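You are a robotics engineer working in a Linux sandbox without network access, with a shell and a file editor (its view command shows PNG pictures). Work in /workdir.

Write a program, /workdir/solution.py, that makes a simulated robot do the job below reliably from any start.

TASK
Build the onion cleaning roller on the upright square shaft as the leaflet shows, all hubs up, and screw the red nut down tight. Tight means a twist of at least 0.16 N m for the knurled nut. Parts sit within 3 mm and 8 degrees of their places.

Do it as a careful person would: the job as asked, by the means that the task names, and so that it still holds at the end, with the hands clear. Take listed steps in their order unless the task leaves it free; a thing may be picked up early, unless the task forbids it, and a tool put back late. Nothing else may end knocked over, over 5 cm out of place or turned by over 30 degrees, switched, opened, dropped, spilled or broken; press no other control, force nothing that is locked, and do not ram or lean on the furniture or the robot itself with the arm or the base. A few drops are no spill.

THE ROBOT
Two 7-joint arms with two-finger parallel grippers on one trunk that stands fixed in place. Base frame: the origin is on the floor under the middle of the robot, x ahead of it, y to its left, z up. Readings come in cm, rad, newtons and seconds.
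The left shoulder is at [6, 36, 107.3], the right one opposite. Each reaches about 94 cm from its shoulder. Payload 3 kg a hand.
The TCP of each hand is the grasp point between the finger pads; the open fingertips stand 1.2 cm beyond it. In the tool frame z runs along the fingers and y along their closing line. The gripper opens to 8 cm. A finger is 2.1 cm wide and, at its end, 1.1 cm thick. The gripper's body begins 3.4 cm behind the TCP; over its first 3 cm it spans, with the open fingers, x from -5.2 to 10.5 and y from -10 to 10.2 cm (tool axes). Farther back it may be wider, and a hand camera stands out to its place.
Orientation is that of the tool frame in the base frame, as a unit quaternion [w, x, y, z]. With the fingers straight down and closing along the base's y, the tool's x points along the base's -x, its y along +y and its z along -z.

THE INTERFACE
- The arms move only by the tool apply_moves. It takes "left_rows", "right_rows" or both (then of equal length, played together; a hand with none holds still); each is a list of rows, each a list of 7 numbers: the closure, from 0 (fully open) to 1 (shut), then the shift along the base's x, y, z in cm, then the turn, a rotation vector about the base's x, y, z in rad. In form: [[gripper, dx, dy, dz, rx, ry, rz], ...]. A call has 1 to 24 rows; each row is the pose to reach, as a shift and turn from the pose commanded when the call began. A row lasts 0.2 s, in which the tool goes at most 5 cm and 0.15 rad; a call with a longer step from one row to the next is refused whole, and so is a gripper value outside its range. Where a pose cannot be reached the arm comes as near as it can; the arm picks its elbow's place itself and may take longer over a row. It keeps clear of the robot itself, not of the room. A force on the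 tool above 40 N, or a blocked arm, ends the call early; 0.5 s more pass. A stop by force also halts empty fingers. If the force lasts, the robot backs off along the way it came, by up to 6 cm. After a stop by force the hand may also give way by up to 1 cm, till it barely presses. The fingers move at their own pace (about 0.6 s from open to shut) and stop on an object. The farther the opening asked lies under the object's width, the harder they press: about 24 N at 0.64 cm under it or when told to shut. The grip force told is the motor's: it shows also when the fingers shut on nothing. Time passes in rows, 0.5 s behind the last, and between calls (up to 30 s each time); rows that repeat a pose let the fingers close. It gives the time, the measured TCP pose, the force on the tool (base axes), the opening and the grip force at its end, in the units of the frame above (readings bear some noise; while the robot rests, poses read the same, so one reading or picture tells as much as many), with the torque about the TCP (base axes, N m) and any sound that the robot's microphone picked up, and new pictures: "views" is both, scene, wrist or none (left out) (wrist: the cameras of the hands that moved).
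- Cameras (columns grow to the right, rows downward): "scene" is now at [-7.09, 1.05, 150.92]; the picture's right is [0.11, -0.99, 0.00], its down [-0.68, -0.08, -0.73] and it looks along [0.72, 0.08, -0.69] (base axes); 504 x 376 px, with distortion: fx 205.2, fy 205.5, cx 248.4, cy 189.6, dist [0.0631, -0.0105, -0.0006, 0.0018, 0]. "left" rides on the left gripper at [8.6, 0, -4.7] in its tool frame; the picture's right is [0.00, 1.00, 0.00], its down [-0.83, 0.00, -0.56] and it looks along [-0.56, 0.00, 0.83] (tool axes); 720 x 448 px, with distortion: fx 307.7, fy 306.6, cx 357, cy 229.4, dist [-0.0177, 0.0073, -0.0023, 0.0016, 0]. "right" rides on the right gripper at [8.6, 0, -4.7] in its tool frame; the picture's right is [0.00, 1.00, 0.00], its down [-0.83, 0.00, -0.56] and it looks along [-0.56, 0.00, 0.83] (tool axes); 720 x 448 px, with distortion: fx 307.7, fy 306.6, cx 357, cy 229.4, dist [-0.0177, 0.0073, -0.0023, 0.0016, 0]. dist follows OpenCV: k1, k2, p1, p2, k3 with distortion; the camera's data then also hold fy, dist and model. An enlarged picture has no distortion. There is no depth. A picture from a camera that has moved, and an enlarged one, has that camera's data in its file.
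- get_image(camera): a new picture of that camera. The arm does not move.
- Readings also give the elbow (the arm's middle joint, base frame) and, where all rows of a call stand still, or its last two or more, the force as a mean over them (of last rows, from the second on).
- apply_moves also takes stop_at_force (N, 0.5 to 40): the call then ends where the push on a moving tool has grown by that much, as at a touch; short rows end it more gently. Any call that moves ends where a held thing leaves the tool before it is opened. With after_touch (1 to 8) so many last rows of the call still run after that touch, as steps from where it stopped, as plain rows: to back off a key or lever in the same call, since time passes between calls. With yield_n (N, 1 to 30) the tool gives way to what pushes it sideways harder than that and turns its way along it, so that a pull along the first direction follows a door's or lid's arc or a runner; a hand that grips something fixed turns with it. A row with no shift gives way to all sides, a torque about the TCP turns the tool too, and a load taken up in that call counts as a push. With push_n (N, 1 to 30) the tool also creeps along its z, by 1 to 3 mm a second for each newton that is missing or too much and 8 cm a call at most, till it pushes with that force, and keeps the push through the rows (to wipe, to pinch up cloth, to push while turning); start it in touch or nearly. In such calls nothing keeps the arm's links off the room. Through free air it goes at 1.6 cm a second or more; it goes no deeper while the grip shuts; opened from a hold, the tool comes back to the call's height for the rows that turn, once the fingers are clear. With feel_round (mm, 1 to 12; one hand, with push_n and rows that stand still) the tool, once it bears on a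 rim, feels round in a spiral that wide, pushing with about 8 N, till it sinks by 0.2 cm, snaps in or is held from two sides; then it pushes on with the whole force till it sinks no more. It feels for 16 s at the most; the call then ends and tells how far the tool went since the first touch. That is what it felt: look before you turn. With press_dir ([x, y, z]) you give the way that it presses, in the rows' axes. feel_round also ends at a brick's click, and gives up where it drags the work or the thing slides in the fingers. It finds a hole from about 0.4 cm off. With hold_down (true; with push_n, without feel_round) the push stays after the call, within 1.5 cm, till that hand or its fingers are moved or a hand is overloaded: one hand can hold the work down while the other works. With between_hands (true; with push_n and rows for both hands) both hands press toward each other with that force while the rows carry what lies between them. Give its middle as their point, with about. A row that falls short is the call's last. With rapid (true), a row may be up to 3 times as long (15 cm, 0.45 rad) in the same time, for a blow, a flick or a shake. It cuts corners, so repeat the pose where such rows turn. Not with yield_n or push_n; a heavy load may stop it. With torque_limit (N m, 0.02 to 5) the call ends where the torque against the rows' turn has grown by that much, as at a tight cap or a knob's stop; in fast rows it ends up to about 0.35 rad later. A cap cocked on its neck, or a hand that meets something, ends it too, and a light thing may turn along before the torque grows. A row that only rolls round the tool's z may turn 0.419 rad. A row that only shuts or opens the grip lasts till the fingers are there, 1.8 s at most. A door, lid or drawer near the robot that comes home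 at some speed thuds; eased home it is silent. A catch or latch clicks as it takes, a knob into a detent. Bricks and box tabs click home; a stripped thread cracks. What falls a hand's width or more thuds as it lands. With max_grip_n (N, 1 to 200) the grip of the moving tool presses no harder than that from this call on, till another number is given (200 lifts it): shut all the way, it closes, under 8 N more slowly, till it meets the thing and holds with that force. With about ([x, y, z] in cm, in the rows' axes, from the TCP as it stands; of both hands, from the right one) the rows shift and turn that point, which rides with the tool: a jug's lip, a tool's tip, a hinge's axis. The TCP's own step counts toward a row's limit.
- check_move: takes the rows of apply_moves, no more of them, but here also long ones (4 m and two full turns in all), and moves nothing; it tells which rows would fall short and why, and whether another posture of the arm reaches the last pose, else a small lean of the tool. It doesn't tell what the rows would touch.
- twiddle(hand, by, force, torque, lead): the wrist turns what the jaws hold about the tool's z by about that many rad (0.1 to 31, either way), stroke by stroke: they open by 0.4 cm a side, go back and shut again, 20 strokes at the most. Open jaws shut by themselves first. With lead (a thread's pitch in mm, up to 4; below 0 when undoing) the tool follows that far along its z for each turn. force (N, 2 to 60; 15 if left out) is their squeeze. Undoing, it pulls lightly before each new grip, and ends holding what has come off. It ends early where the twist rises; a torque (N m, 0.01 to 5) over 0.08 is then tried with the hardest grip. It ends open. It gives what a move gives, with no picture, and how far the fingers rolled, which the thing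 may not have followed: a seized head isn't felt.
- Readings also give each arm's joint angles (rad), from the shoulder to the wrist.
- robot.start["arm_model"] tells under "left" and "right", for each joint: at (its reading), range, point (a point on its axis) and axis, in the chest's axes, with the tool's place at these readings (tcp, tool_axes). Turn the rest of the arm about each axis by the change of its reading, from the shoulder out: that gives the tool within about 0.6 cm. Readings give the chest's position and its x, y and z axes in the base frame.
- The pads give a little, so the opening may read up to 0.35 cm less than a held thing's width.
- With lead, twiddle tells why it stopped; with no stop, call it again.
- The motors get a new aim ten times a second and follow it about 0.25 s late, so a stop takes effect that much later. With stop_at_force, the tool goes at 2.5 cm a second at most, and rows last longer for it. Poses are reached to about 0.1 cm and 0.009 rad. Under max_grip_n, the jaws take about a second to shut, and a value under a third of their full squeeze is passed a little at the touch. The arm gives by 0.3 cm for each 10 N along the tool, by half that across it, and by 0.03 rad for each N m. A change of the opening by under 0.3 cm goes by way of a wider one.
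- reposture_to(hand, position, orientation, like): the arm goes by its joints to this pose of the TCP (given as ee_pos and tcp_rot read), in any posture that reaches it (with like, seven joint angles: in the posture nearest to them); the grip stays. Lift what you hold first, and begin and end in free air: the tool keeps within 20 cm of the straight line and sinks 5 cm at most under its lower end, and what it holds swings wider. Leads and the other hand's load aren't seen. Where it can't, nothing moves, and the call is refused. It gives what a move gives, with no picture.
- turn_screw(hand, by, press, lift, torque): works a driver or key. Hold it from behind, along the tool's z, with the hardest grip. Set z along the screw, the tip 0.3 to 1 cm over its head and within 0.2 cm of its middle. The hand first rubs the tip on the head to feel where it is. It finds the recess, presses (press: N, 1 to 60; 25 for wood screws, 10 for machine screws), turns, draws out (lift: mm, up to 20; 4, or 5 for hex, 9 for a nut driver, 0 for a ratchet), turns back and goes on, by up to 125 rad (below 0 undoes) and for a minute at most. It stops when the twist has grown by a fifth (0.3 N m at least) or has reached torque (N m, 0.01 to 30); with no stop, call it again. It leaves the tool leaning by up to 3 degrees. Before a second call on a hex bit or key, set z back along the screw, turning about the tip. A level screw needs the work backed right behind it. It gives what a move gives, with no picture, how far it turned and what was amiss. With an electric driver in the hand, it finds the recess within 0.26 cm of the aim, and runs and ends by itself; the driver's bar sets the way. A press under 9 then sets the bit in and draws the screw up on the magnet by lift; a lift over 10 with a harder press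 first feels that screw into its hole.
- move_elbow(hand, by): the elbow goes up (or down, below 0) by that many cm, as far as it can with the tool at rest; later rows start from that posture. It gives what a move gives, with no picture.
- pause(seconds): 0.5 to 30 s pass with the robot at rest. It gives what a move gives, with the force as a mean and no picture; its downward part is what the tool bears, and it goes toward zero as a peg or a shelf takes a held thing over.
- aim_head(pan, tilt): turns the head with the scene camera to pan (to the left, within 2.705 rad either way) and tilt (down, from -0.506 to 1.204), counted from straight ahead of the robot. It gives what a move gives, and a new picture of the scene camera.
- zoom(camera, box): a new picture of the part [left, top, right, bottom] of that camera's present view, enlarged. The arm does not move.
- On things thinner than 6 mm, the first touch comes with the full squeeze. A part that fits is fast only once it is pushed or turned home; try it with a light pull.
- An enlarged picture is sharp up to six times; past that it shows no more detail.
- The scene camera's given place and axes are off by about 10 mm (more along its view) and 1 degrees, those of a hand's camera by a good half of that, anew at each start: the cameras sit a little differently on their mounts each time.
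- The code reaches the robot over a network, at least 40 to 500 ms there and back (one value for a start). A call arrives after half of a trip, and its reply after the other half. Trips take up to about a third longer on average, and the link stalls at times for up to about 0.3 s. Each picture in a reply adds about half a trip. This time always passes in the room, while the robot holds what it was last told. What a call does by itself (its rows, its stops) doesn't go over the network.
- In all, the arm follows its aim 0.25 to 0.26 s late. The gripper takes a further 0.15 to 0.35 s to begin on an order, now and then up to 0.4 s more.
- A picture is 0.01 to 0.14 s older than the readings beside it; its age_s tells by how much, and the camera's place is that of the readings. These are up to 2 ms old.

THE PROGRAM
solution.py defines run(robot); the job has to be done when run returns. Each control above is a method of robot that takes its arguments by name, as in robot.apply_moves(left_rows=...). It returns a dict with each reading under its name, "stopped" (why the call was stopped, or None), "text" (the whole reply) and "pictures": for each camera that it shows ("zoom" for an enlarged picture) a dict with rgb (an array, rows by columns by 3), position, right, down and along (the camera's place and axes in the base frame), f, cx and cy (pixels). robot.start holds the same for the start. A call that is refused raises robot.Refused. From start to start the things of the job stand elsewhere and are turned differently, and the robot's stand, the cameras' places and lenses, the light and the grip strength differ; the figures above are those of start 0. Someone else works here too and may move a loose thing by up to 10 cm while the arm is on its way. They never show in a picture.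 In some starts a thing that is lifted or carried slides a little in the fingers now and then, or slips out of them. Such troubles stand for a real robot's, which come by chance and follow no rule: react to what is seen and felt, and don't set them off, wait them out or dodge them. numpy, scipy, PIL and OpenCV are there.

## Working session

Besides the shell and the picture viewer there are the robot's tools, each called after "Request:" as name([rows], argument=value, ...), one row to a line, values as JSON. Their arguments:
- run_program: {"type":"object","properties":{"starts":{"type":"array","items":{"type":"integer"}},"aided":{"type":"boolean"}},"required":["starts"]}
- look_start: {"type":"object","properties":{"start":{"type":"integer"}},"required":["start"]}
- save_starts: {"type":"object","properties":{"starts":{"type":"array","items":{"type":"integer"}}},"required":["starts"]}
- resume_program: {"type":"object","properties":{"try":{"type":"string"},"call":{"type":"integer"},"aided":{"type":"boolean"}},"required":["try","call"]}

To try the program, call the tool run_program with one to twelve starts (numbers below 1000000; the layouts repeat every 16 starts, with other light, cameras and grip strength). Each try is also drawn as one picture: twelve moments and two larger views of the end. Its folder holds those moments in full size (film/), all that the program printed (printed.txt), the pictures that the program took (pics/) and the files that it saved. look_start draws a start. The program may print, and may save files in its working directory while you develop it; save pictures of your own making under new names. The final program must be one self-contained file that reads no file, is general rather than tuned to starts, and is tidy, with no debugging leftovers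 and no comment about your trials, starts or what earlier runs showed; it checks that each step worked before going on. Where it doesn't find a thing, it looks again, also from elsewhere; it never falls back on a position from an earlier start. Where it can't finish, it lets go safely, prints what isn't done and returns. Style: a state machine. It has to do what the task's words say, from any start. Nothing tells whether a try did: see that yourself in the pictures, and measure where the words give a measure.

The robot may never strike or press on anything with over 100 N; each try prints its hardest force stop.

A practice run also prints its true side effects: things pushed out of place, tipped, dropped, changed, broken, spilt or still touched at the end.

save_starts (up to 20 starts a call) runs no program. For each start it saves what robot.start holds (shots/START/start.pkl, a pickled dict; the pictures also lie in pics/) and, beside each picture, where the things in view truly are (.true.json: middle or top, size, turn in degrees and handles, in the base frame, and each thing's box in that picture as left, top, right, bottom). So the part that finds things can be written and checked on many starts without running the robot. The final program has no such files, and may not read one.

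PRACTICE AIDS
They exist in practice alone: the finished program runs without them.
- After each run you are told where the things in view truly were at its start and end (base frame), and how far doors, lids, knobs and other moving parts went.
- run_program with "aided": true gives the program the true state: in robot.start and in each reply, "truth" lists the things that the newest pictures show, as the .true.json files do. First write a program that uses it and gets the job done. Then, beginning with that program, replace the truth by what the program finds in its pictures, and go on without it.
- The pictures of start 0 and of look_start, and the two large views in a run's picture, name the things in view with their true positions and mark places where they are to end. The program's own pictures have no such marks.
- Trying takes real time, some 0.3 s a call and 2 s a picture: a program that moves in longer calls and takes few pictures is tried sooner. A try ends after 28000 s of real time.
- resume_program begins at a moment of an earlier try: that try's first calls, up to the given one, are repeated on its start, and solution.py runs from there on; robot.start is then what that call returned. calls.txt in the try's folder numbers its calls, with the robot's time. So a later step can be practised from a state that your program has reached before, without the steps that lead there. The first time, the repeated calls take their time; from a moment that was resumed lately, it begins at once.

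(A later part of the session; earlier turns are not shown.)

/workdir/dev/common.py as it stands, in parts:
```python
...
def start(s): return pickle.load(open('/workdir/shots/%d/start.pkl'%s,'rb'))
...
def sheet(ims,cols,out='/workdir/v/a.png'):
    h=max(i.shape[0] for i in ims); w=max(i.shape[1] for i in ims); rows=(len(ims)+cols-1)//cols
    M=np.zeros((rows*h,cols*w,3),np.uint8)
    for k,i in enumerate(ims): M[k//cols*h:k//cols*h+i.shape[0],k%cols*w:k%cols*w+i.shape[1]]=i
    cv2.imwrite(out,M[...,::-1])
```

```bash
cd /workdir && cat src/20_parts.py src/30_arm.py
```

```text
# ----------------------------------------------------------------------------- finding parts

@dataclass(eq=False)
class Part:
    """A loose part; place is the middle of its underside."""
    kind: Kind
    place: np.ndarray
    score: float = 0.0
    yaw: float = 0.0


def colour_maps(tint):
    """How much each point has each colour of the kit, from its log colours against the table's."""
    bright, yellow = tint.mean(-1), yellowness(tint)
    red = tint[..., 0] - tint[..., 1]
    plain = ramp(np.abs(yellow), 0.3, 0.15) * ramp(np.abs(red), 0.22, 0.12)
    return {
        "blue": ramp(-yellow, 0.25, 0.5),
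        "yellow": ramp(yellow, 0.3, 0.55) * ramp(red / np.maximum(yellow, 0.1), 0.9, 0.6),
        "red": ramp(red, 0.15, 0.35) * ramp(red / np.maximum(yellow, 0.1), 0.7, 1.1),
        "dark": ramp(-bright, 0.3, 0.55) * ramp(np.abs(yellow), 0.4, 0.25) * ramp(red, 0.3, 0.2),
        "table": plain * ramp(bright, -0.55, -0.35),
    }


def table_tint(view, centre, half, step, sample_at):
    """A level grid, its log colours against the table's round sample_at, and what is in view."""
    grid = level_grid(centre, half, step)
    around = level_grid(sample_at, 11, 0.5)
    seen = view.shows(around) & (np.abs(around - sample_at).max(-1) > 4)
    if seen.sum() < 100:
        return grid, np.zeros(grid.shape, np.float32), np.zeros(grid.shape[:2], bool)
    colours = view.sample(around)[seen]
    light = colours[colours.mean(-1) >= np.percentile(colours.mean(-1), 30)]
    return grid, view.sample(grid) - np.median(light, 0), view.shows(grid)


def part_scores(tint, shown, step):
    """For each kind, a map of how well a part with its middle at each point fits the colours."""
    maps = {name: value * shown for name, value in colour_maps(tint).items()}

    def mean(name, inner, outer):
        return ring_mean(maps[name], inner, outer, step)

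    def alone(radius):
        return ramp(mean("table", radius + 0.7, radius + 1.4), 0.3, 0.6)

    def star(colour):
        arms = mean(colour, 2.9, 3.7)
        return ((mean(colour, 1.1, 2.3) - mean(colour, 4.6, 5.4) - mean(colour, 0, 0.4) / 8)
                * ramp(arms, 0.12, 0.25) * ramp(arms, 0.95, 0.8) * alone(4.1))

    bright = tint.mean(-1)
    sectors = []
    for angle in np.arange(12) * np.pi / 6:
        def shifted(radius):
            warp = np.array([[1, 0, radius * np.cos(angle) / step],
                             [0, 1, radius * np.sin(angle) / step]])
            return cv2.warpAffine(bright, warp, bright.shape[::-1])
        sectors.append(shifted(1.25) - (shifted(0.6) + shifted(2.0)) / 2)
    white_ring = np.sort(sectors, 0)[1:7].mean(0)
    return {
        BLUE: star("blue"),
        YELLOW: star("yellow"),
        PULLEY: (mean("yellow", 1.2, 2.4) - 2.5 * mean("yellow", 3.1, 3.9)) * alone(2.6),
        FLANGE: (mean("dark", 0, 2.7) - mean("dark", 3.3, 4.0)) * alone(2.9),
        NUT: (mean("red", 0.55, 1.3) - 2 * mean("red", 1.9, 2.6)) * alone(1.6),
        BEARING: 1.2 * (mean("red", 1.35, 1.7) - 1.5 * mean("red", 0, 1.0)
                        - mean("red", 2.3, 3.0)) * alone(2.1),
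        SPACER: (white_ring / (np.abs(white_ring) + 0.06) * alone(1.5)
                 * ramp(mean("table", 1.05, 1.45), 0.6, 0.9)),
    }


def find_parts(view, room, centre, half, sample_at):
    """The loose parts that a picture shows on the table within half of centre."""
    step = 0.15
    grid, tint, shown = table_tint(view, np.r_[centre[:2], room.table + 1.2], half + 6, step, sample_at)
    shown &= ~room.hidden(view.place, grid)
    inside = np.abs(grid - centre)[..., :2].max(-1) < half
    found = []
    for kind, score in part_scores(tint, shown, step).items():
        score = score * inside
        for _ in range(8):
            index = peak(score)
            if score[index] < 0.45:
                break
            found.append(Part(kind, np.r_[grid[index][:2], room.table], score[index]))
            score = score * (np.linalg.norm(grid - grid[index], axis=-1) > 1.6 * kind.radius)
    return distinct(found)


def distinct(parts):
    """The best of each group of sightings that would overlap."""
    kept = []
    for part in sorted(parts, key=lambda part: -part.score):
        if all(np.linalg.norm(part.place - other.place) > 0.6 * (part.kind.radius + other.kind.radius)
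               for other in kept):
            kept.append(part)
    return kept


# ----------------------------------------------------------------------------- measuring parts

STAR_ARM = np.array([(0.96, -1.74), (1.72, -2.11), (2.66, -2.34), (3.51, -2.20), (3.69, -1.99),
                     (3.65, -1.77), (2.80, -1.54), (2.25, -1.25), (1.82, -0.87)])


def edge(corners, height, face, hole=False, spacing=0.22):
    """Rows of point, tangent, face normal and wall normal along an anticlockwise level outline."""
    rows = []
    for start, end in zip(corners[:-1], corners[1:]):
        length = np.linalg.norm(end - start)
        along = (end - start) / length
        wall = np.zeros(2) if hole else np.array([along[1], -along[0]])
        count = max(1, round(length / spacing))
        for share in (np.arange(count) + 0.5) / count:
            rows.append([np.r_[start + share * (end - start), height], np.r_[along, 0],
                         face * UP, np.r_[wall, 0]])
    return rows


def circle(radius, height, face, hole=False):
    angles = np.linspace(0, 2 * np.pi, 41)
    return edge(radius * np.c_[np.cos(angles), np.sin(angles)], height, face, hole, spacing=9)


def outline(kind):
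    """The edges of a kind of part, in its own frame."""
    top = kind.height
    rows = []
    for height, face in ((top, 1), (0, -1)):
        if kind.square:
            rows += edge(CORNERS[[0, 1, 2, 3, 0], :2] * 0.75, height, face, True, spacing=0.11)
        else:
            rows += circle(kind.bore, height, face, True)
    rows += circle(kind.grip_radius - 0.02, top, 1)
    if kind in (BLUE, YELLOW):
        for angle in np.arange(8) * np.pi / 4:
            arm = STAR_ARM @ turn_z(angle)[:2, :2].T
            rows += edge(arm, kind.shoulder, 1, spacing=0.5) + edge(arm, 0, -1, spacing=0.5)
    elif kind is FLANGE:
        rows += circle(kind.radius, kind.shoulder, 1) + circle(kind.radius, 0, -1)
    elif kind is NUT:
        rows += circle(kind.radius - 0.02, 0.4, -1)
    else:
        rows += circle(kind.radius, 0, -1)
    if kind is BEARING:
        for height, face in ((top, 1), (0, -1)):
            rows += circle(1.27, height, face, True) + circle(1.8, height, face, True)
    return np.array(rows, np.float32)


OUTLINES = {kind: outline(kind) for kind in KINDS}


def edge_map(view, blur, hidden):
    """The picture's edge tensor at a blur in pixels, scaled to steps of log colour."""
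    smooth = cv2.GaussianBlur(view.log, (0, 0), blur)
    scale = np.hypot(blur, 1.2) * 2.5 / 8
    across, down = (cv2.Sobel(smooth, -1, *order) * scale for order in ((1, 0), (0, 1)))
    tensor = np.stack([(across * across - down * down).mean(-1), (2 * across * down).mean(-1)], -1)
    return (tensor * (~hidden)[..., None]).astype(np.float32)


def edge_scores(view, tensor, kind, places, axes):
    """How well the outline lies on the picture's edges, for many poses of a part."""
    eye = np.einsum("nji,nj->ni", axes, view.place - places).astype(np.float32)
    point, tangent, face, wall = np.moveaxis(OUTLINES[kind], 1, 0)
    visible = np.zeros((len(places), len(point)), bool)
    for normal in (face, wall):
        visible |= eye @ normal.T > np.sum(point * normal, -1) + 0.1
    to_world = np.swapaxes(axes, 1, 2)
    pixel = view.project(point @ to_world + places[:, None])
    along = view.project((point + 0.02 * tangent) @ to_world + places[:, None]) - pixel
    along /= np.linalg.norm(along, axis=-1, keepdims=True) + 1e-9
    value = cv2.remap(tensor, pixel.astype(np.float32), None, cv2.INTER_LINEAR)
    step = np.sqrt(np.maximum(value[..., 0] * (along[..., 1] ** 2 - along[..., 0] ** 2)
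                              - value[..., 1] * 2 * along[..., 0] * along[..., 1], 0))
    return np.sum(step / (step + 0.12) * visible, 1) / np.maximum(visible.sum(1), 1)


def fit_part(view, kind, place, axes, spread, frame=np.eye(3), hidden=None):
    """Finds a part's pose near a guess by laying its outline on the picture's edges.

    spread bounds the shifts along the frame's axes, the tilts about its x and y and the spin
    about the part's own axis. Returns the middle of its underside, its axes and the score.
    """
    random = np.random.default_rng(0)
    spread = np.asarray(spread, float) * np.r_[np.ones(5), kind.square]
    hidden = np.zeros(view.log.shape[:2], bool) if hidden is None else hidden
    pixels_per_cm = view.focal[0] / np.linalg.norm(view.place - place)
    middle = place + axes[:, 2] * kind.height / 2

    def poses(guesses):
        turned = turn(guesses[:, 3:5] @ frame[:, :2].T) @ axes @ turn_z(guesses[:, 5])
        return middle + guesses[:, :3] @ frame.T - turned[:, :, 2] * kind.height / 2, turned

    guesses = random.uniform(-1, 1, (4000, 6)) * spread
    for blur in (0.1, 0.08, 0.06, 0.045, 0.035, 0.028, 0.022, 0.018, 0.015, 0.015, 0.015, 0.015):
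        tensor = edge_map(view, max(blur * pixels_per_cm, 0.7), hidden)
        scores = edge_scores(view, tensor, kind, *poses(guesses))
        best = guesses[np.argsort(-scores)[:40]]
        pick = random.integers(0, 40, (3, 500))
        jitter = random.normal(0, blur, (500, 6)) * [0.5, 0.5, 0.5, 0.25, 0.25, 0.3]
        stride = (best[pick[1]] - best[pick[2]]) * random.uniform(0, 0.7, (500, 1))
        guesses = np.r_[best, best[pick[0] // 2] + stride + jitter]
        guesses[:, :5] = np.clip(guesses[:, :5], -spread[:5], spread[:5])
        guesses[:, 5] *= kind.square
    places, turned = poses(best[:1])
    return places[0], turned[0], scores.max()
# ----------------------------------------------------------------------------- the room and the arms

def box_distance(points, half):
    """Distance from points, given in a box's own frame, to the box."""
    beyond = np.abs(points) - half
    return np.linalg.norm(np.maximum(beyond, 0), axis=-1) + np.minimum(beyond.max(-1), 0)


def post_distance(points, foot, radius, height):
    """Distance from points to an upright cylinder."""
    local = points - foot
    return box_distance(np.stack([np.hypot(local[..., 0], local[..., 1]), local[..., 2]], -1),
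                        np.array([radius, height]))


class Room:
    """What is known of the table: the shaft with its stack, the leaflet and the loose parts."""

    def __init__(self, foot):
        self.foot = foot
        self.yaw = 0.0
        self.board = None
        self.stack = SEAT
        self.stack_radius = 2.9
        self.parts = []

    @property
    def table(self):
        return self.foot[2]

    def on_shaft(self, height):
        return self.foot + UP * height

    def board_frame(self):
        origin = board_points(self.board, 0.0, 0.0)
        across, up = (board_points(self.board, *unit) - origin for unit in np.eye(2))
        return origin + up * BOARD_LENGTH / 2, np.c_[across, up, np.cross(across, up)]

    def fixture_distance(self, points):
        """Distance from points to the shaft and what is on it."""
        return np.minimum(post_distance(points, self.foot, 1.0, STUD_TOP),
                          post_distance(points, self.foot, self.stack_radius, self.stack))

    def board_distance(self, points):
        """Distance from points to the leaflet, and to the wall taken to stand close behind it."""
        if self.board is None:
            return np.full(points.shape[:-1], np.inf)
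        middle, axes = self.board_frame()
        half = np.array([BOARD_WIDTH / 2, BOARD_LENGTH / 2, 0.3])
        behind = (points - self.board[:3]) @ [np.cos(self.board[3]), np.sin(self.board[3]), 0]
        return np.minimum(box_distance((points - middle) @ axes + [0, 0, 0.3], half), 20 - behind)

    def clutter_distance(self, points, but=None):
        """Distance from points to the base plate and the loose parts."""
        distance = box_distance((points - self.foot) @ turn_z(self.yaw),
                                np.array([PLATE_HALF, PLATE_HALF, SCREW_TOP]))
        for part in self.parts:
            if part is not but:
                distance = np.minimum(distance, post_distance(points, part.place, part.kind.radius,
                                                              part.kind.height))
        return distance

    def hidden(self, eye, points):
        """Which points near the table lie on the base plate, or behind the leaflet or the stack."""
        covered = np.abs((points - self.foot) @ turn_z(self.yaw))[..., :2].max(-1) < 2.5
        middle, axes = self.board_frame()
        start, end = (eye - middle) @ axes, (points - middle) @ axes
        share = start[2] / np.where(start[2] == end[..., 2], 1e-9, start[2] - end[..., 2])
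        crossing = start[:2] + share[..., None] * (end[..., :2] - start[:2])
        covered |= ((share > 0) & (share < 1.03)
                    & np.all(np.abs(crossing) < [BOARD_WIDTH / 2, BOARD_LENGTH / 2 + 0.5], -1))
        for height in np.arange(SEAT, min(self.stack, eye[2] - self.table - 1), 1.0):
            share = (self.table + height - eye[2]) / (points[..., 2:] - eye[2])
            crossing = eye + share * (points - eye) - self.foot
            covered |= np.hypot(crossing[..., 0], crossing[..., 1]) < self.stack_radius + 0.3
        return covered


# Balls (x, y, z, radius) that cover the hand, in the tool frame.
HAND_BALLS = np.array(
    [(0, y, z, 2.2) for y in np.linspace(-8.3, 8.3, 9) for z in (-5.2, -7.8, -10.4)]
    + [(-4, y, z, 1.9) for y in (-1, 1) for z in (-4.8, -7)]
    + [(9, 0, -5.6, 2.3), (6, 0, -7.2, 1.2), (4, 0, -8.2, 1.2), (0, 0, -13, 5), (0, 6, -12.5, 3.2),
       (0, -6, -12.5, 3.2), (0, 0, -19.7, 6), (0, 0, -23.7, 6)], float)
# Balls (along the wrist's axis, along the forearm, radius) that cover the forearm, from the wrist.
FOREARM_BALLS = np.array([(0, 0, 5.5), (4, 0, 5.5), (7.5, 0, 5.5), (9.5, -5, 4), (9, -8, 4),
                          (8.5, -11, 4), (8, -14, 4.2), (5, -18, 5), (0, -22, 6), (0, -28, 6)], float)


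def finger_balls(opening):
    """Balls that cover both fingers."""
    one = [(x, 0.55, z, 0.55) for x in (-0.6, 0, 0.6) for z in (0.65, -0.2)]
    one += [(0, 1.0, -1.3, 1.2), (0, 1.5, -2.6, 1.4)]
    return np.array([(x, side * (y + opening / 2), z, r) for x, y, z, r in one for side in (-1, 1)])


def part_balls(kind, place, axes):
    """Balls that cover a part with this pose."""
    angles = np.arange(8) * np.pi / 4
    ring = np.c_[np.cos(angles), np.sin(angles), 0 * angles] * (kind.radius - 0.9)
    return np.c_[place + (ring + UP * kind.height / 2) @ axes.T, np.full(8, 1.0)]


class Arm:
    """One arm's kinematics, for many postures at a time."""

    def __init__(self, start, hand):
        model = start["arm_model"][hand]
        chest, origin = np.array(start["chest axes"]).T, np.array(start["chest position"])
        self.inward = 1.0 if hand == "right" else -1.0
        self.zero, self.limits = np.array(model["at"]), np.array(model["range"])
        self.points = np.array(model["point"]) @ chest.T + origin
        self.axes = np.array(model["axis"]) @ chest.T
        self.axes /= np.linalg.norm(self.axes, axis=1, keepdims=True)
        self.tcp = chest @ model["tcp"] + origin
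        self.tool = Rotation.from_matrix(chest @ np.array(model["tool_axes"]).T).as_matrix()
        self.shoulder = self.points[1]

    def forward(self, joints):
        """The TCP, the tool's axes, and each joint's point and axis."""
        turns = turn(self.axes * (joints - self.zero)[..., None])
        rotation, shift = np.tile(np.eye(3), (len(joints), 1, 1)), np.zeros((len(joints), 3))
        points, axes = [], []
        for index, (point, axis) in enumerate(zip(self.points, self.axes)):
            points.append(rotation @ point + shift)
            axes.append(rotation @ axis)
            rotation = rotation @ turns[:, index]
            shift = points[-1] - rotation @ point
        return rotation @ self.tcp + shift, rotation @ self.tool, np.stack(points, 1), np.stack(axes, 1)

    def toward(self, joints, poses):
        """The least joint motion toward poses, as the arm itself moves."""
        tcp, tool, points, axes = self.forward(joints)
        jacobian = np.concatenate([np.cross(axes, tcp[:, None] - points) / 100, axes], -1)
        error = np.c_[(poses[:, :3] - tcp) / 100,
                      rotation_vector(tool_axes(poses) @ np.swapaxes(tool, 1, 2))]
        normal = np.swapaxes(jacobian, 1, 2) @ jacobian + 1e-5 * np.eye(6)
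        change = (jacobian @ np.linalg.solve(normal, error[..., None]))[..., 0]
        return joints + change / np.maximum(np.abs(change).max(1, keepdims=True) / 0.4, 1)

    def balls(self, joints, in_hand):
        """Centres and radii of the balls that cover the arm; in_hand come first."""
        tcp, tool, points, axes = self.forward(joints)
        hand = np.r_[in_hand, HAND_BALLS]
        forearm = points[:, 4] - points[:, 3]
        along = axes[:, 4] * np.sign(np.sum(axes[:, 4] * forearm, -1, keepdims=True))
        centres = [tcp[:, None] + hand[:, :3] @ np.swapaxes(tool, 1, 2),
                   points[:, 4, None] + FOREARM_BALLS[:, :1] * self.inward * axes[:, 5, None]
                   + FOREARM_BALLS[:, 1:2] * along[:, None],
                   points[:, 3, None] + np.array([[-6], [0], [6]]) * axes[:, 3, None]]
        return np.concatenate(centres, 1), np.r_[hand[:, 3], FOREARM_BALLS[:, 2], 6.5, 6.5, 6.5]

    def slack(self, joints, poses):
        """How far the postures are from the joints' ends and from a stretched arm, in rad."""
        tcp = self.forward(joints)[0]
        ends = np.minimum(joints - self.limits[:, 0], self.limits[:, 1] - joints).min(1)
        reached = np.linalg.norm(tcp - poses[:, :3], axis=1) < 0.3
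        return np.where(reached, np.minimum(ends - 0.12, joints[:, 3] - 0.62), -1.0)
```

```bash
cd /workdir && cat dev/common.py dev/lib.py dev/e3.py dev/a9.py; cat mont.py
```

```text
import sys, glob, pickle, json, time, types, os
import numpy as np, cv2
np.set_printoptions(precision=2, suppress=True, linewidth=170)
src=''.join(open(f).read()+'\n\n' for f in sorted(glob.glob('/workdir/src/*.py')))
S=types.ModuleType('S'); sys.modules['S']=S; exec(compile(src,'S','exec'),S.__dict__)
globals().update({k:v for k,v in S.__dict__.items() if not k.startswith('__')})
def start(s): return pickle.load(open('/workdir/shots/%d/start.pkl'%s,'rb'))
def truth(s):
    seen={}
    for c in ['scene','left','right']:
        for t in json.load(open('/workdir/shots/%d/pics/000_%s.true.json'%(s,c)))['things']: seen[tuple(t['centre'])]=t
    return list(seen.values())
KN={k.name:k for k in KINDS}
def rgb(log): return np.clip(np.exp(log)-10,0,255).astype('u1')
def sheet(ims,cols,out='/workdir/v/a.png'):
    h=max(i.shape[0] for i in ims); w=max(i.shape[1] for i in ims); rows=(len(ims)+cols-1)//cols
    M=np.zeros((rows*h,cols*w,3),np.uint8)
    for k,i in enumerate(ims): M[k//cols*h:k//cols*h+i.shape[0],k%cols*w:k%cols*w+i.shape[1]]=i
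    cv2.imwrite(out,M[...,::-1])
import numpy as np, cv2, pickle, time
from scipy.spatial.transform import Rotation as Rot
np.set_printoptions(precision=3, suppress=True, linewidth=160)
DOWN=np.diag([-1.,1,-1])
def Rz(a): return Rot.from_rotvec([0,0,a]).as_matrix()
def Ry(a): return Rot.from_rotvec([0,a,0]).as_matrix()
def Rx(a): return Rot.from_rotvec([a,0,0]).as_matrix()
def q2R(q): return Rot.from_quat([q[1],q[2],q[3],q[0]]).as_matrix()
def R2q(R):
    q=Rot.from_matrix(R).as_quat(); return [float(q[3]),float(q[0]),float(q[1]),float(q[2])]
class Bot:
    def __init__(s,robot):
        s.r=robot; s.st=dict(robot.start); s.g={'left':0.,'right':0.}; s.log=[]
    def upd(s,r):
        for k,v in r.items():
            if k!='pictures': s.st[k]=v
        return r
    def pos(s,h): return np.array(s.st[h+'_ee_pos'],float)
    def rot(s,h): return q2R(s.st[h+'_tcp_rot'])
    def rows(s,h,p,R,g,step=4.,turn=.13,n=None):
        d=np.array(p)-s.pos(h) if p is not None else np.zeros(3)
        w=Rot.from_matrix(R@s.rot(h).T).as_rotvec() if R is not None else np.zeros(3)
        if n is None: n=max(1,int(np.ceil(max(np.linalg.norm(d)/step,np.linalg.norm(w)/turn))))
        return [[float(g)]+[float(x) for x in d*k/n]+[float(x) for x in w*k/n] for k in range(1,n+1)]
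    def go(s,h,p=None,R=None,g=None,step=4.,turn=.13,hold=0,**kw):
        if g is not None: s.g[h]=g
        while True:
            rows=s.rows(h,p,R,s.g[h],step,turn)
            last=len(rows)+hold<=24
            rows=rows+[rows[-1]]*hold if last else rows[:min(24,len(rows)-1)]
            r=s.upd(s.r.apply_moves(**{h+'_rows':rows},**kw))
            if last or r['stopped']: break
        if r['stopped']: print('STOP',h,r['stopped'])
        return r
    def show(s,h,tag=''):
        t=s.st
        print(tag,'t',t['t'],h,t[h+'_ee_pos'],t[h+'_tcp_rot'],'F',t[h+'_wrist_force'],'T',t[h+'_wrist_torque'],'w',t[h+'_gripper_width'],'gf',t[h+'_grasp_force'],'q',t[h+'_joint angles'])
    def keep(s,h,pic,tag):
        s.log.append(dict(hand=h,tag=tag,pic=pic,st={k:v for k,v in s.st.items() if k not in('arm_model','pictures')}))
        return pic
    def pic(s,h,tag=''):
        r=s.upd(s.r.get_image(camera=h)); return s.keep(h,r['pictures'][h],tag)
    def zoom(s,h,box,tag=''):
        r=s.upd(s.r.zoom(camera=h,box=[float(b) for b in box])); return s.keep(h,r['pictures']['zoom'],tag)
    def campx(s,h,P):
        q=s.rot(h).T@(np.array(P)-s.pos(h))-[8.6,0,-4.7]
        c=np.array([[0,1,0],[-.8268,0,-.5625],[-.5625,0,.8268]])@q
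        return np.array([357+307.7*c[0]/c[2],229.4+306.6*c[1]/c[2]]),c[2]
    def zoomat(s,h,P,span,tag=''):
        u,d=s.campx(h,P); hh=max(37.5,span/d*307.7/2); w=hh*1.6
        x=np.clip(u[0],w,720-w); y=np.clip(u[1],hh,448-hh)
        return s.zoom(h,[x-w,y-hh,x+w,y+hh],tag)
    def save(s,n='log.pkl'): pickle.dump(s.log,open(n,'wb'))
def run(robot):
    b=Bot(robot); S=np.array([67.53,4.01]); h='left'
    robot.aim_head(pan=0.0,tilt=0.5)
    b.go('right',[45,-30,118],DOWN)
    b.go(h,[48,8,125],Rz(-1.4)@DOWN); r=robot.zoom(camera='scene',box=[160,100,280,230]); b.keep(h,r['pictures']['zoom'],'side')
    b.go(h,[60,30,108],Rz(-2.3)@DOWN); b.go(h,[65,32,105],Rz(-3.14)@DOWN)
    a=np.radians(35); R=Rz(-3.14)@Ry(a)@DOWN
    b.go(h,[80,32,92],R); b.show(h)
    for x in [92,93,93.5,94,94.5,95]:
        print(x,robot.check_move(left_rows=b.rows(h,[x,36,76.5],R,0,n=4))['text'][-150:])
    s=.55; low=74.9+(1.05-s)*np.sin(a)
    G=np.array([90,32,low])-R@[-s,0,1.2]; g=1-4.6/8
    b.go(h,G-7*R[:,2],R,g=g,hold=1); b.pic(h,'hover'); b.show(h)
    b.go(h,G-2*R[:,2],R); b.go(h,G,R,step=.5,stop_at_force=8); b.show(h,str(G)); b.zoomat(h,[90,32,75.5],7,'at')
    b.go(h,g=1.); b.show(h,'shut'); b.zoomat(h,[90,32,75.5],7,'shut')
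    b.go(h,G-6*R[:,2],R,step=2); b.zoomat(h,b.pos(h)+R[:,2],7,'held')
    b.go(h,[75,32,100],R); b.zoomat(h,b.pos(h)+R[:,2],7,'held'); b.show(h)
    b.save()
from common import *
L=pickle.load(open('/workdir/dev/layouts.pkl','rb'))
allsc={}
for s in range(16):
    st=start(s); P,B=L[s]; room=Room(P); room.board=B; T=truth(s); line=''
    for h in HANDS:
        v=View(st['pictures'][h]); t=time.time()
        F=find_parts(v,room,P,48,P); dt=time.time()-t
        fp=[]; got=set()
        for f in F:
            m=[i for i,t in enumerate(T) if t['name']==f.kind.name and np.hypot(*(np.array(t['centre'][:2])-f.place[:2]))<2.8]
            if m: got.add(m[0]); allsc.setdefault(f.kind.name,[]).append(f.score)
            else: fp.append((f.kind.name,f.place[:2].round().tolist(),round(float(f.score),2)))
        miss=[(t['name'].split()[1],t['centre'][:2]) for i,t in enumerate(T) if i not in got and v.shows(np.array(t['centre'])+[[3,3,0],[-3,-3,0],[3,-3,0],[-3,3,0]]).all()]
        print(s,h,round(dt,1),'FP',fp,'miss',miss)
for k,v in allsc.items(): print(k,np.percentile(v,[0,10,50,100]))
import sys, cv2, numpy as np
# mont.py out cols scale [rot] files...
out=sys.argv[1]; cols=int(sys.argv[2]); sc=float(sys.argv[3]); fs=sys.argv[4:]
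rot=False
if fs[0]=='rot': rot=True; fs=fs[1:]
ims=[]
for f in fs:
    im=cv2.imread(f)
    if rot: im=im[::-1,::-1].copy()
    im=cv2.resize(im,None,fx=sc,fy=sc,interpolation=cv2.INTER_AREA if sc<1 else cv2.INTER_CUBIC)
    cv2.putText(im,'/'.join(f.split('/')[-3:]).replace('/pics',''),(3,12),0,0.4,(0,255,255),1)
    ims.append(im)
h=max(i.shape[0] for i in ims); w=max(i.shape[1] for i in ims)
rows=(len(ims)+cols-1)//cols
M=np.zeros((rows*h,cols*w,3),np.uint8)
for k,i in enumerate(ims): M[k//cols*h:k//cols*h+i.shape[0],k%cols*w:k%cols*w+i.shape[1]]=i
cv2.imwrite(out,M)
```

View /workdir/start0/pics/000_scene.png

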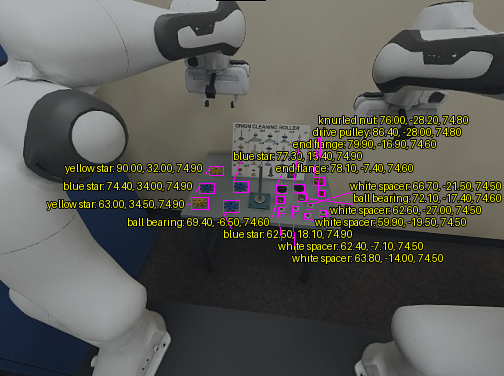

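```bash
cd /workdir/dev && cat > t1.py <<'E'
from common import *
for r in ['004','005','006']:
    L=pickle.load(open(f'/workdir/runs/{r}_start0/log.pkl','rb'))
    for i,e in enumerate(L): print(r,i,e['hand'],e['tag'],e['pic']['rgb'].shape,round(e['pic']['f']),e['st'][e['hand']+'_ee_pos'],e['st'][e['hand']+'_gripper_width'])
ims=[]
for r in ['005','006']:
    L=pickle.load(open(f'/workdir/runs/{r}_start0/log.pkl','rb'))
    ims+=[cv2.resize(e['pic']['rgb'],(480,300),interpolation=cv2.INTER_AREA) for e in L]
sheet(ims,4)
print(L[-1]['st'].keys())
print(start(0).keys())
E
python3 t1.py
```

```text
004 0 left full (448, 720, 3) 308 [61.9, 7.97, 112.0] 7.99
004 1 left base (450, 720, 3) 1342 [61.9, 7.97, 112.0] 7.99
004 2 left tip (450, 720, 3) 1831 [61.9, 7.97, 112.0] 7.99
004 3 left full (448, 720, 3) 308 [66.12, 10.07, 109.94] 7.99
004 4 left base (450, 720, 3) 1292 [66.12, 10.07, 109.94] 7.99
004 5 left tip (450, 720, 3) 1802 [66.12, 10.07, 109.94] 7.99
004 6 left full (448, 720, 3) 308 [65.99, 2.93, 110.11] 7.99
004 7 left base (450, 720, 3) 1241 [65.99, 2.93, 110.11] 7.99
004 8 left tip (450, 720, 3) 1668 [65.99, 2.93, 110.11] 7.99
004 9 left full (448, 720, 3) 308 [69.38, 4.65, 109.87] 7.99
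004 10 left base (450, 720, 3) 1226 [69.38, 4.65, 109.87] 7.99
004 11 left tip (450, 720, 3) 1628 [69.38, 4.65, 109.87] 7.99
004 12 left full (448, 720, 3) 308 [65.96, 4.89, 108.03] 7.99
004 13 left base (450, 720, 3) 1326 [65.96, 4.89, 108.03] 7.99
004 14 left tip (450, 720, 3) 1536 [65.96, 4.89, 108.03] 7.99
004 15 left full (448, 720, 3) 308 [66.83, 5.0, 105.07] 7.99
004 16 left base (450, 720, 3) 1073 [66.83, 5.0, 105.07] 7.99
004 17 left tip (450, 720, 3) 1189 [66.83, 5.0, 105.07] 7.99
004 18 left full (448, 720, 3) 308 [62.58, 21.89, 88.06] 7.99
004 19 left blue (450, 720, 3) 866 [62.58, 21.89, 88.06] 7.99
004 20 left full (448, 720, 3) 308 [63.02, 34.54, 81.96] 7.99
004 21 left yellow (450, 720, 3) 643 [63.02, 34.54, 81.96] 7.99
004 22 left closed (448, 720, 3) 308 [55.14, 34.69, 115.0] 0.03
004 23 right full (448, 720, 3) 308 [61.68, -14.08, 82.45] 7.99
004 24 right spacer (450, 720, 3) 1050 [61.68, -14.08, 82.45] 7.99
004 25 right full (448, 720, 3) 308 [70.09, -17.33, 82.56] 7.99
004 26 right bearing (450, 720, 3) 1048 [70.09, -17.33, 82.56] 7.99
004 27 right full (448, 720, 3) 308 [77.81, -16.93, 82.59] 7.99
004 28 right flange (450, 720, 3) 1050 [77.81, -16.93, 82.59] 7.99
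004 29 right full (448, 720, 3) 308 [74.06, -28.09, 82.79] 7.99
004 30 right nut (450, 720, 3) 1044 [74.06, -28.09, 82.79] 7.99
004 31 right full (448, 720, 3) 308 [84.38, -27.98, 82.68] 7.99
004 32 right pulley (450, 720, 3) 1044 [84.38, -27.98, 82.68] 7.99
005 0 right held (448, 720, 3) 308 [69.18, -7.53, 78.77] 4.16
005 1 right held (450, 720, 3) 683 [69.18, -7.53, 78.77] 4.16
005 2 right over (448, 720, 3) 308 [69.0, -7.45, 82.95] 4.16
005 3 right in (450, 720, 3) 683 [68.95, -7.5, 82.99] 4.16
005 4 right after (448, 720, 3) 308 [69.14, -7.41, 85.06] 5.37
005 5 right held (448, 720, 3) 308 [78.04, -7.13, 80.69] 0.0
005 6 right held (450, 720, 3) 682 [78.04, -7.13, 80.69] 0.0
005 7 right over (448, 720, 3) 308 [67.52, 4.04, 101.06] 0.0
005 8 right in (450, 720, 3) 682 [67.54, 4.0, 100.03] 0.0
005 9 right after (448, 720, 3) 308 [67.58, 4.07, 103.91] 4.43
005 10 left held (448, 720, 3) 308 [62.47, 18.09, 81.03] 3.09
005 11 left held (450, 720, 3) 682 [62.47, 18.09, 81.03] 3.09
005 12 left over (448, 720, 3) 308 [67.6, 4.05, 101.05] 3.09
005 13 left in (450, 720, 3) 682 [67.51, 4.01, 95.85] 3.09
005 14 left after (448, 720, 3) 308 [67.52, 4.05, 104.09] 4.38
005 15 right held (448, 720, 3) 308 [63.77, -13.99, 80.3] 2.84
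005 16 right held (450, 720, 3) 682 [63.77, -13.99, 80.3] 2.84
005 17 right over (448, 720, 3) 308 [67.61, 3.98, 101.02] 2.84
005 18 right in (450, 720, 3) 682 [67.51, 4.02, 95.86] 2.84
005 19 right after (448, 720, 3) 308 [67.52, 4.09, 104.03] 4.24
006 0 left side (376, 504, 3) 601 [47.95, 8.02, 124.93] 7.99
006 1 left hover (448, 720, 3) 308 [85.89, 32.12, 82.22] 4.61
006 2 left at (450, 720, 3) 607 [89.74, 31.99, 76.42] 4.61
006 3 left shut (450, 720, 3) 605 [89.73, 31.97, 76.38] 3.05
006 4 left held (450, 720, 3) 601 [86.36, 31.93, 81.23] 3.05
006 5 left held (450, 720, 3) 601 [74.97, 32.03, 100.22] 3.05
dict_keys(['stopped', 'text', 't', 'left_ee_pos', 'left_tcp_rot', 'left_wrist_force', 'left_wrist_torque', 'left_gripper_width', 'left_grasp_force', 'left_joint angles', 'left_elbow', 'right_ee_pos', 'right_tcp_rot', 'right_wrist_force', 'right_wrist_torque', 'right_gripper_width', 'right_grasp_force', 'right_joint angles', 'right_elbow', 'chest position', 'chest axes', 'head pan, tilt', 'truth', "right joints allow a turn about the tool's z of", "left joints allow a turn about the tool's z of", 'taken', '1.97 times; it has an f, cx and cy of its own', 'left_mean force', 'right_mean force', '1.95 times; it has an f, cx and cy of its own'])
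dict_keys(['stopped', 'text', 't', 'left_ee_pos', 'left_tcp_rot', 'left_wrist_force', 'left_wrist_torque', 'left_gripper_width', 'left_grasp_force', 'left_joint angles', 'left_elbow', 'right_ee_pos', 'right_tcp_rot', 'right_wrist_force', 'right_wrist_torque', 'right_gripper_width', 'right_grasp_force', 'right_joint angles', 'right_elbow', 'chest position', 'chest axes', 'head pan, tilt', 'pictures', 'arm_model'])
```

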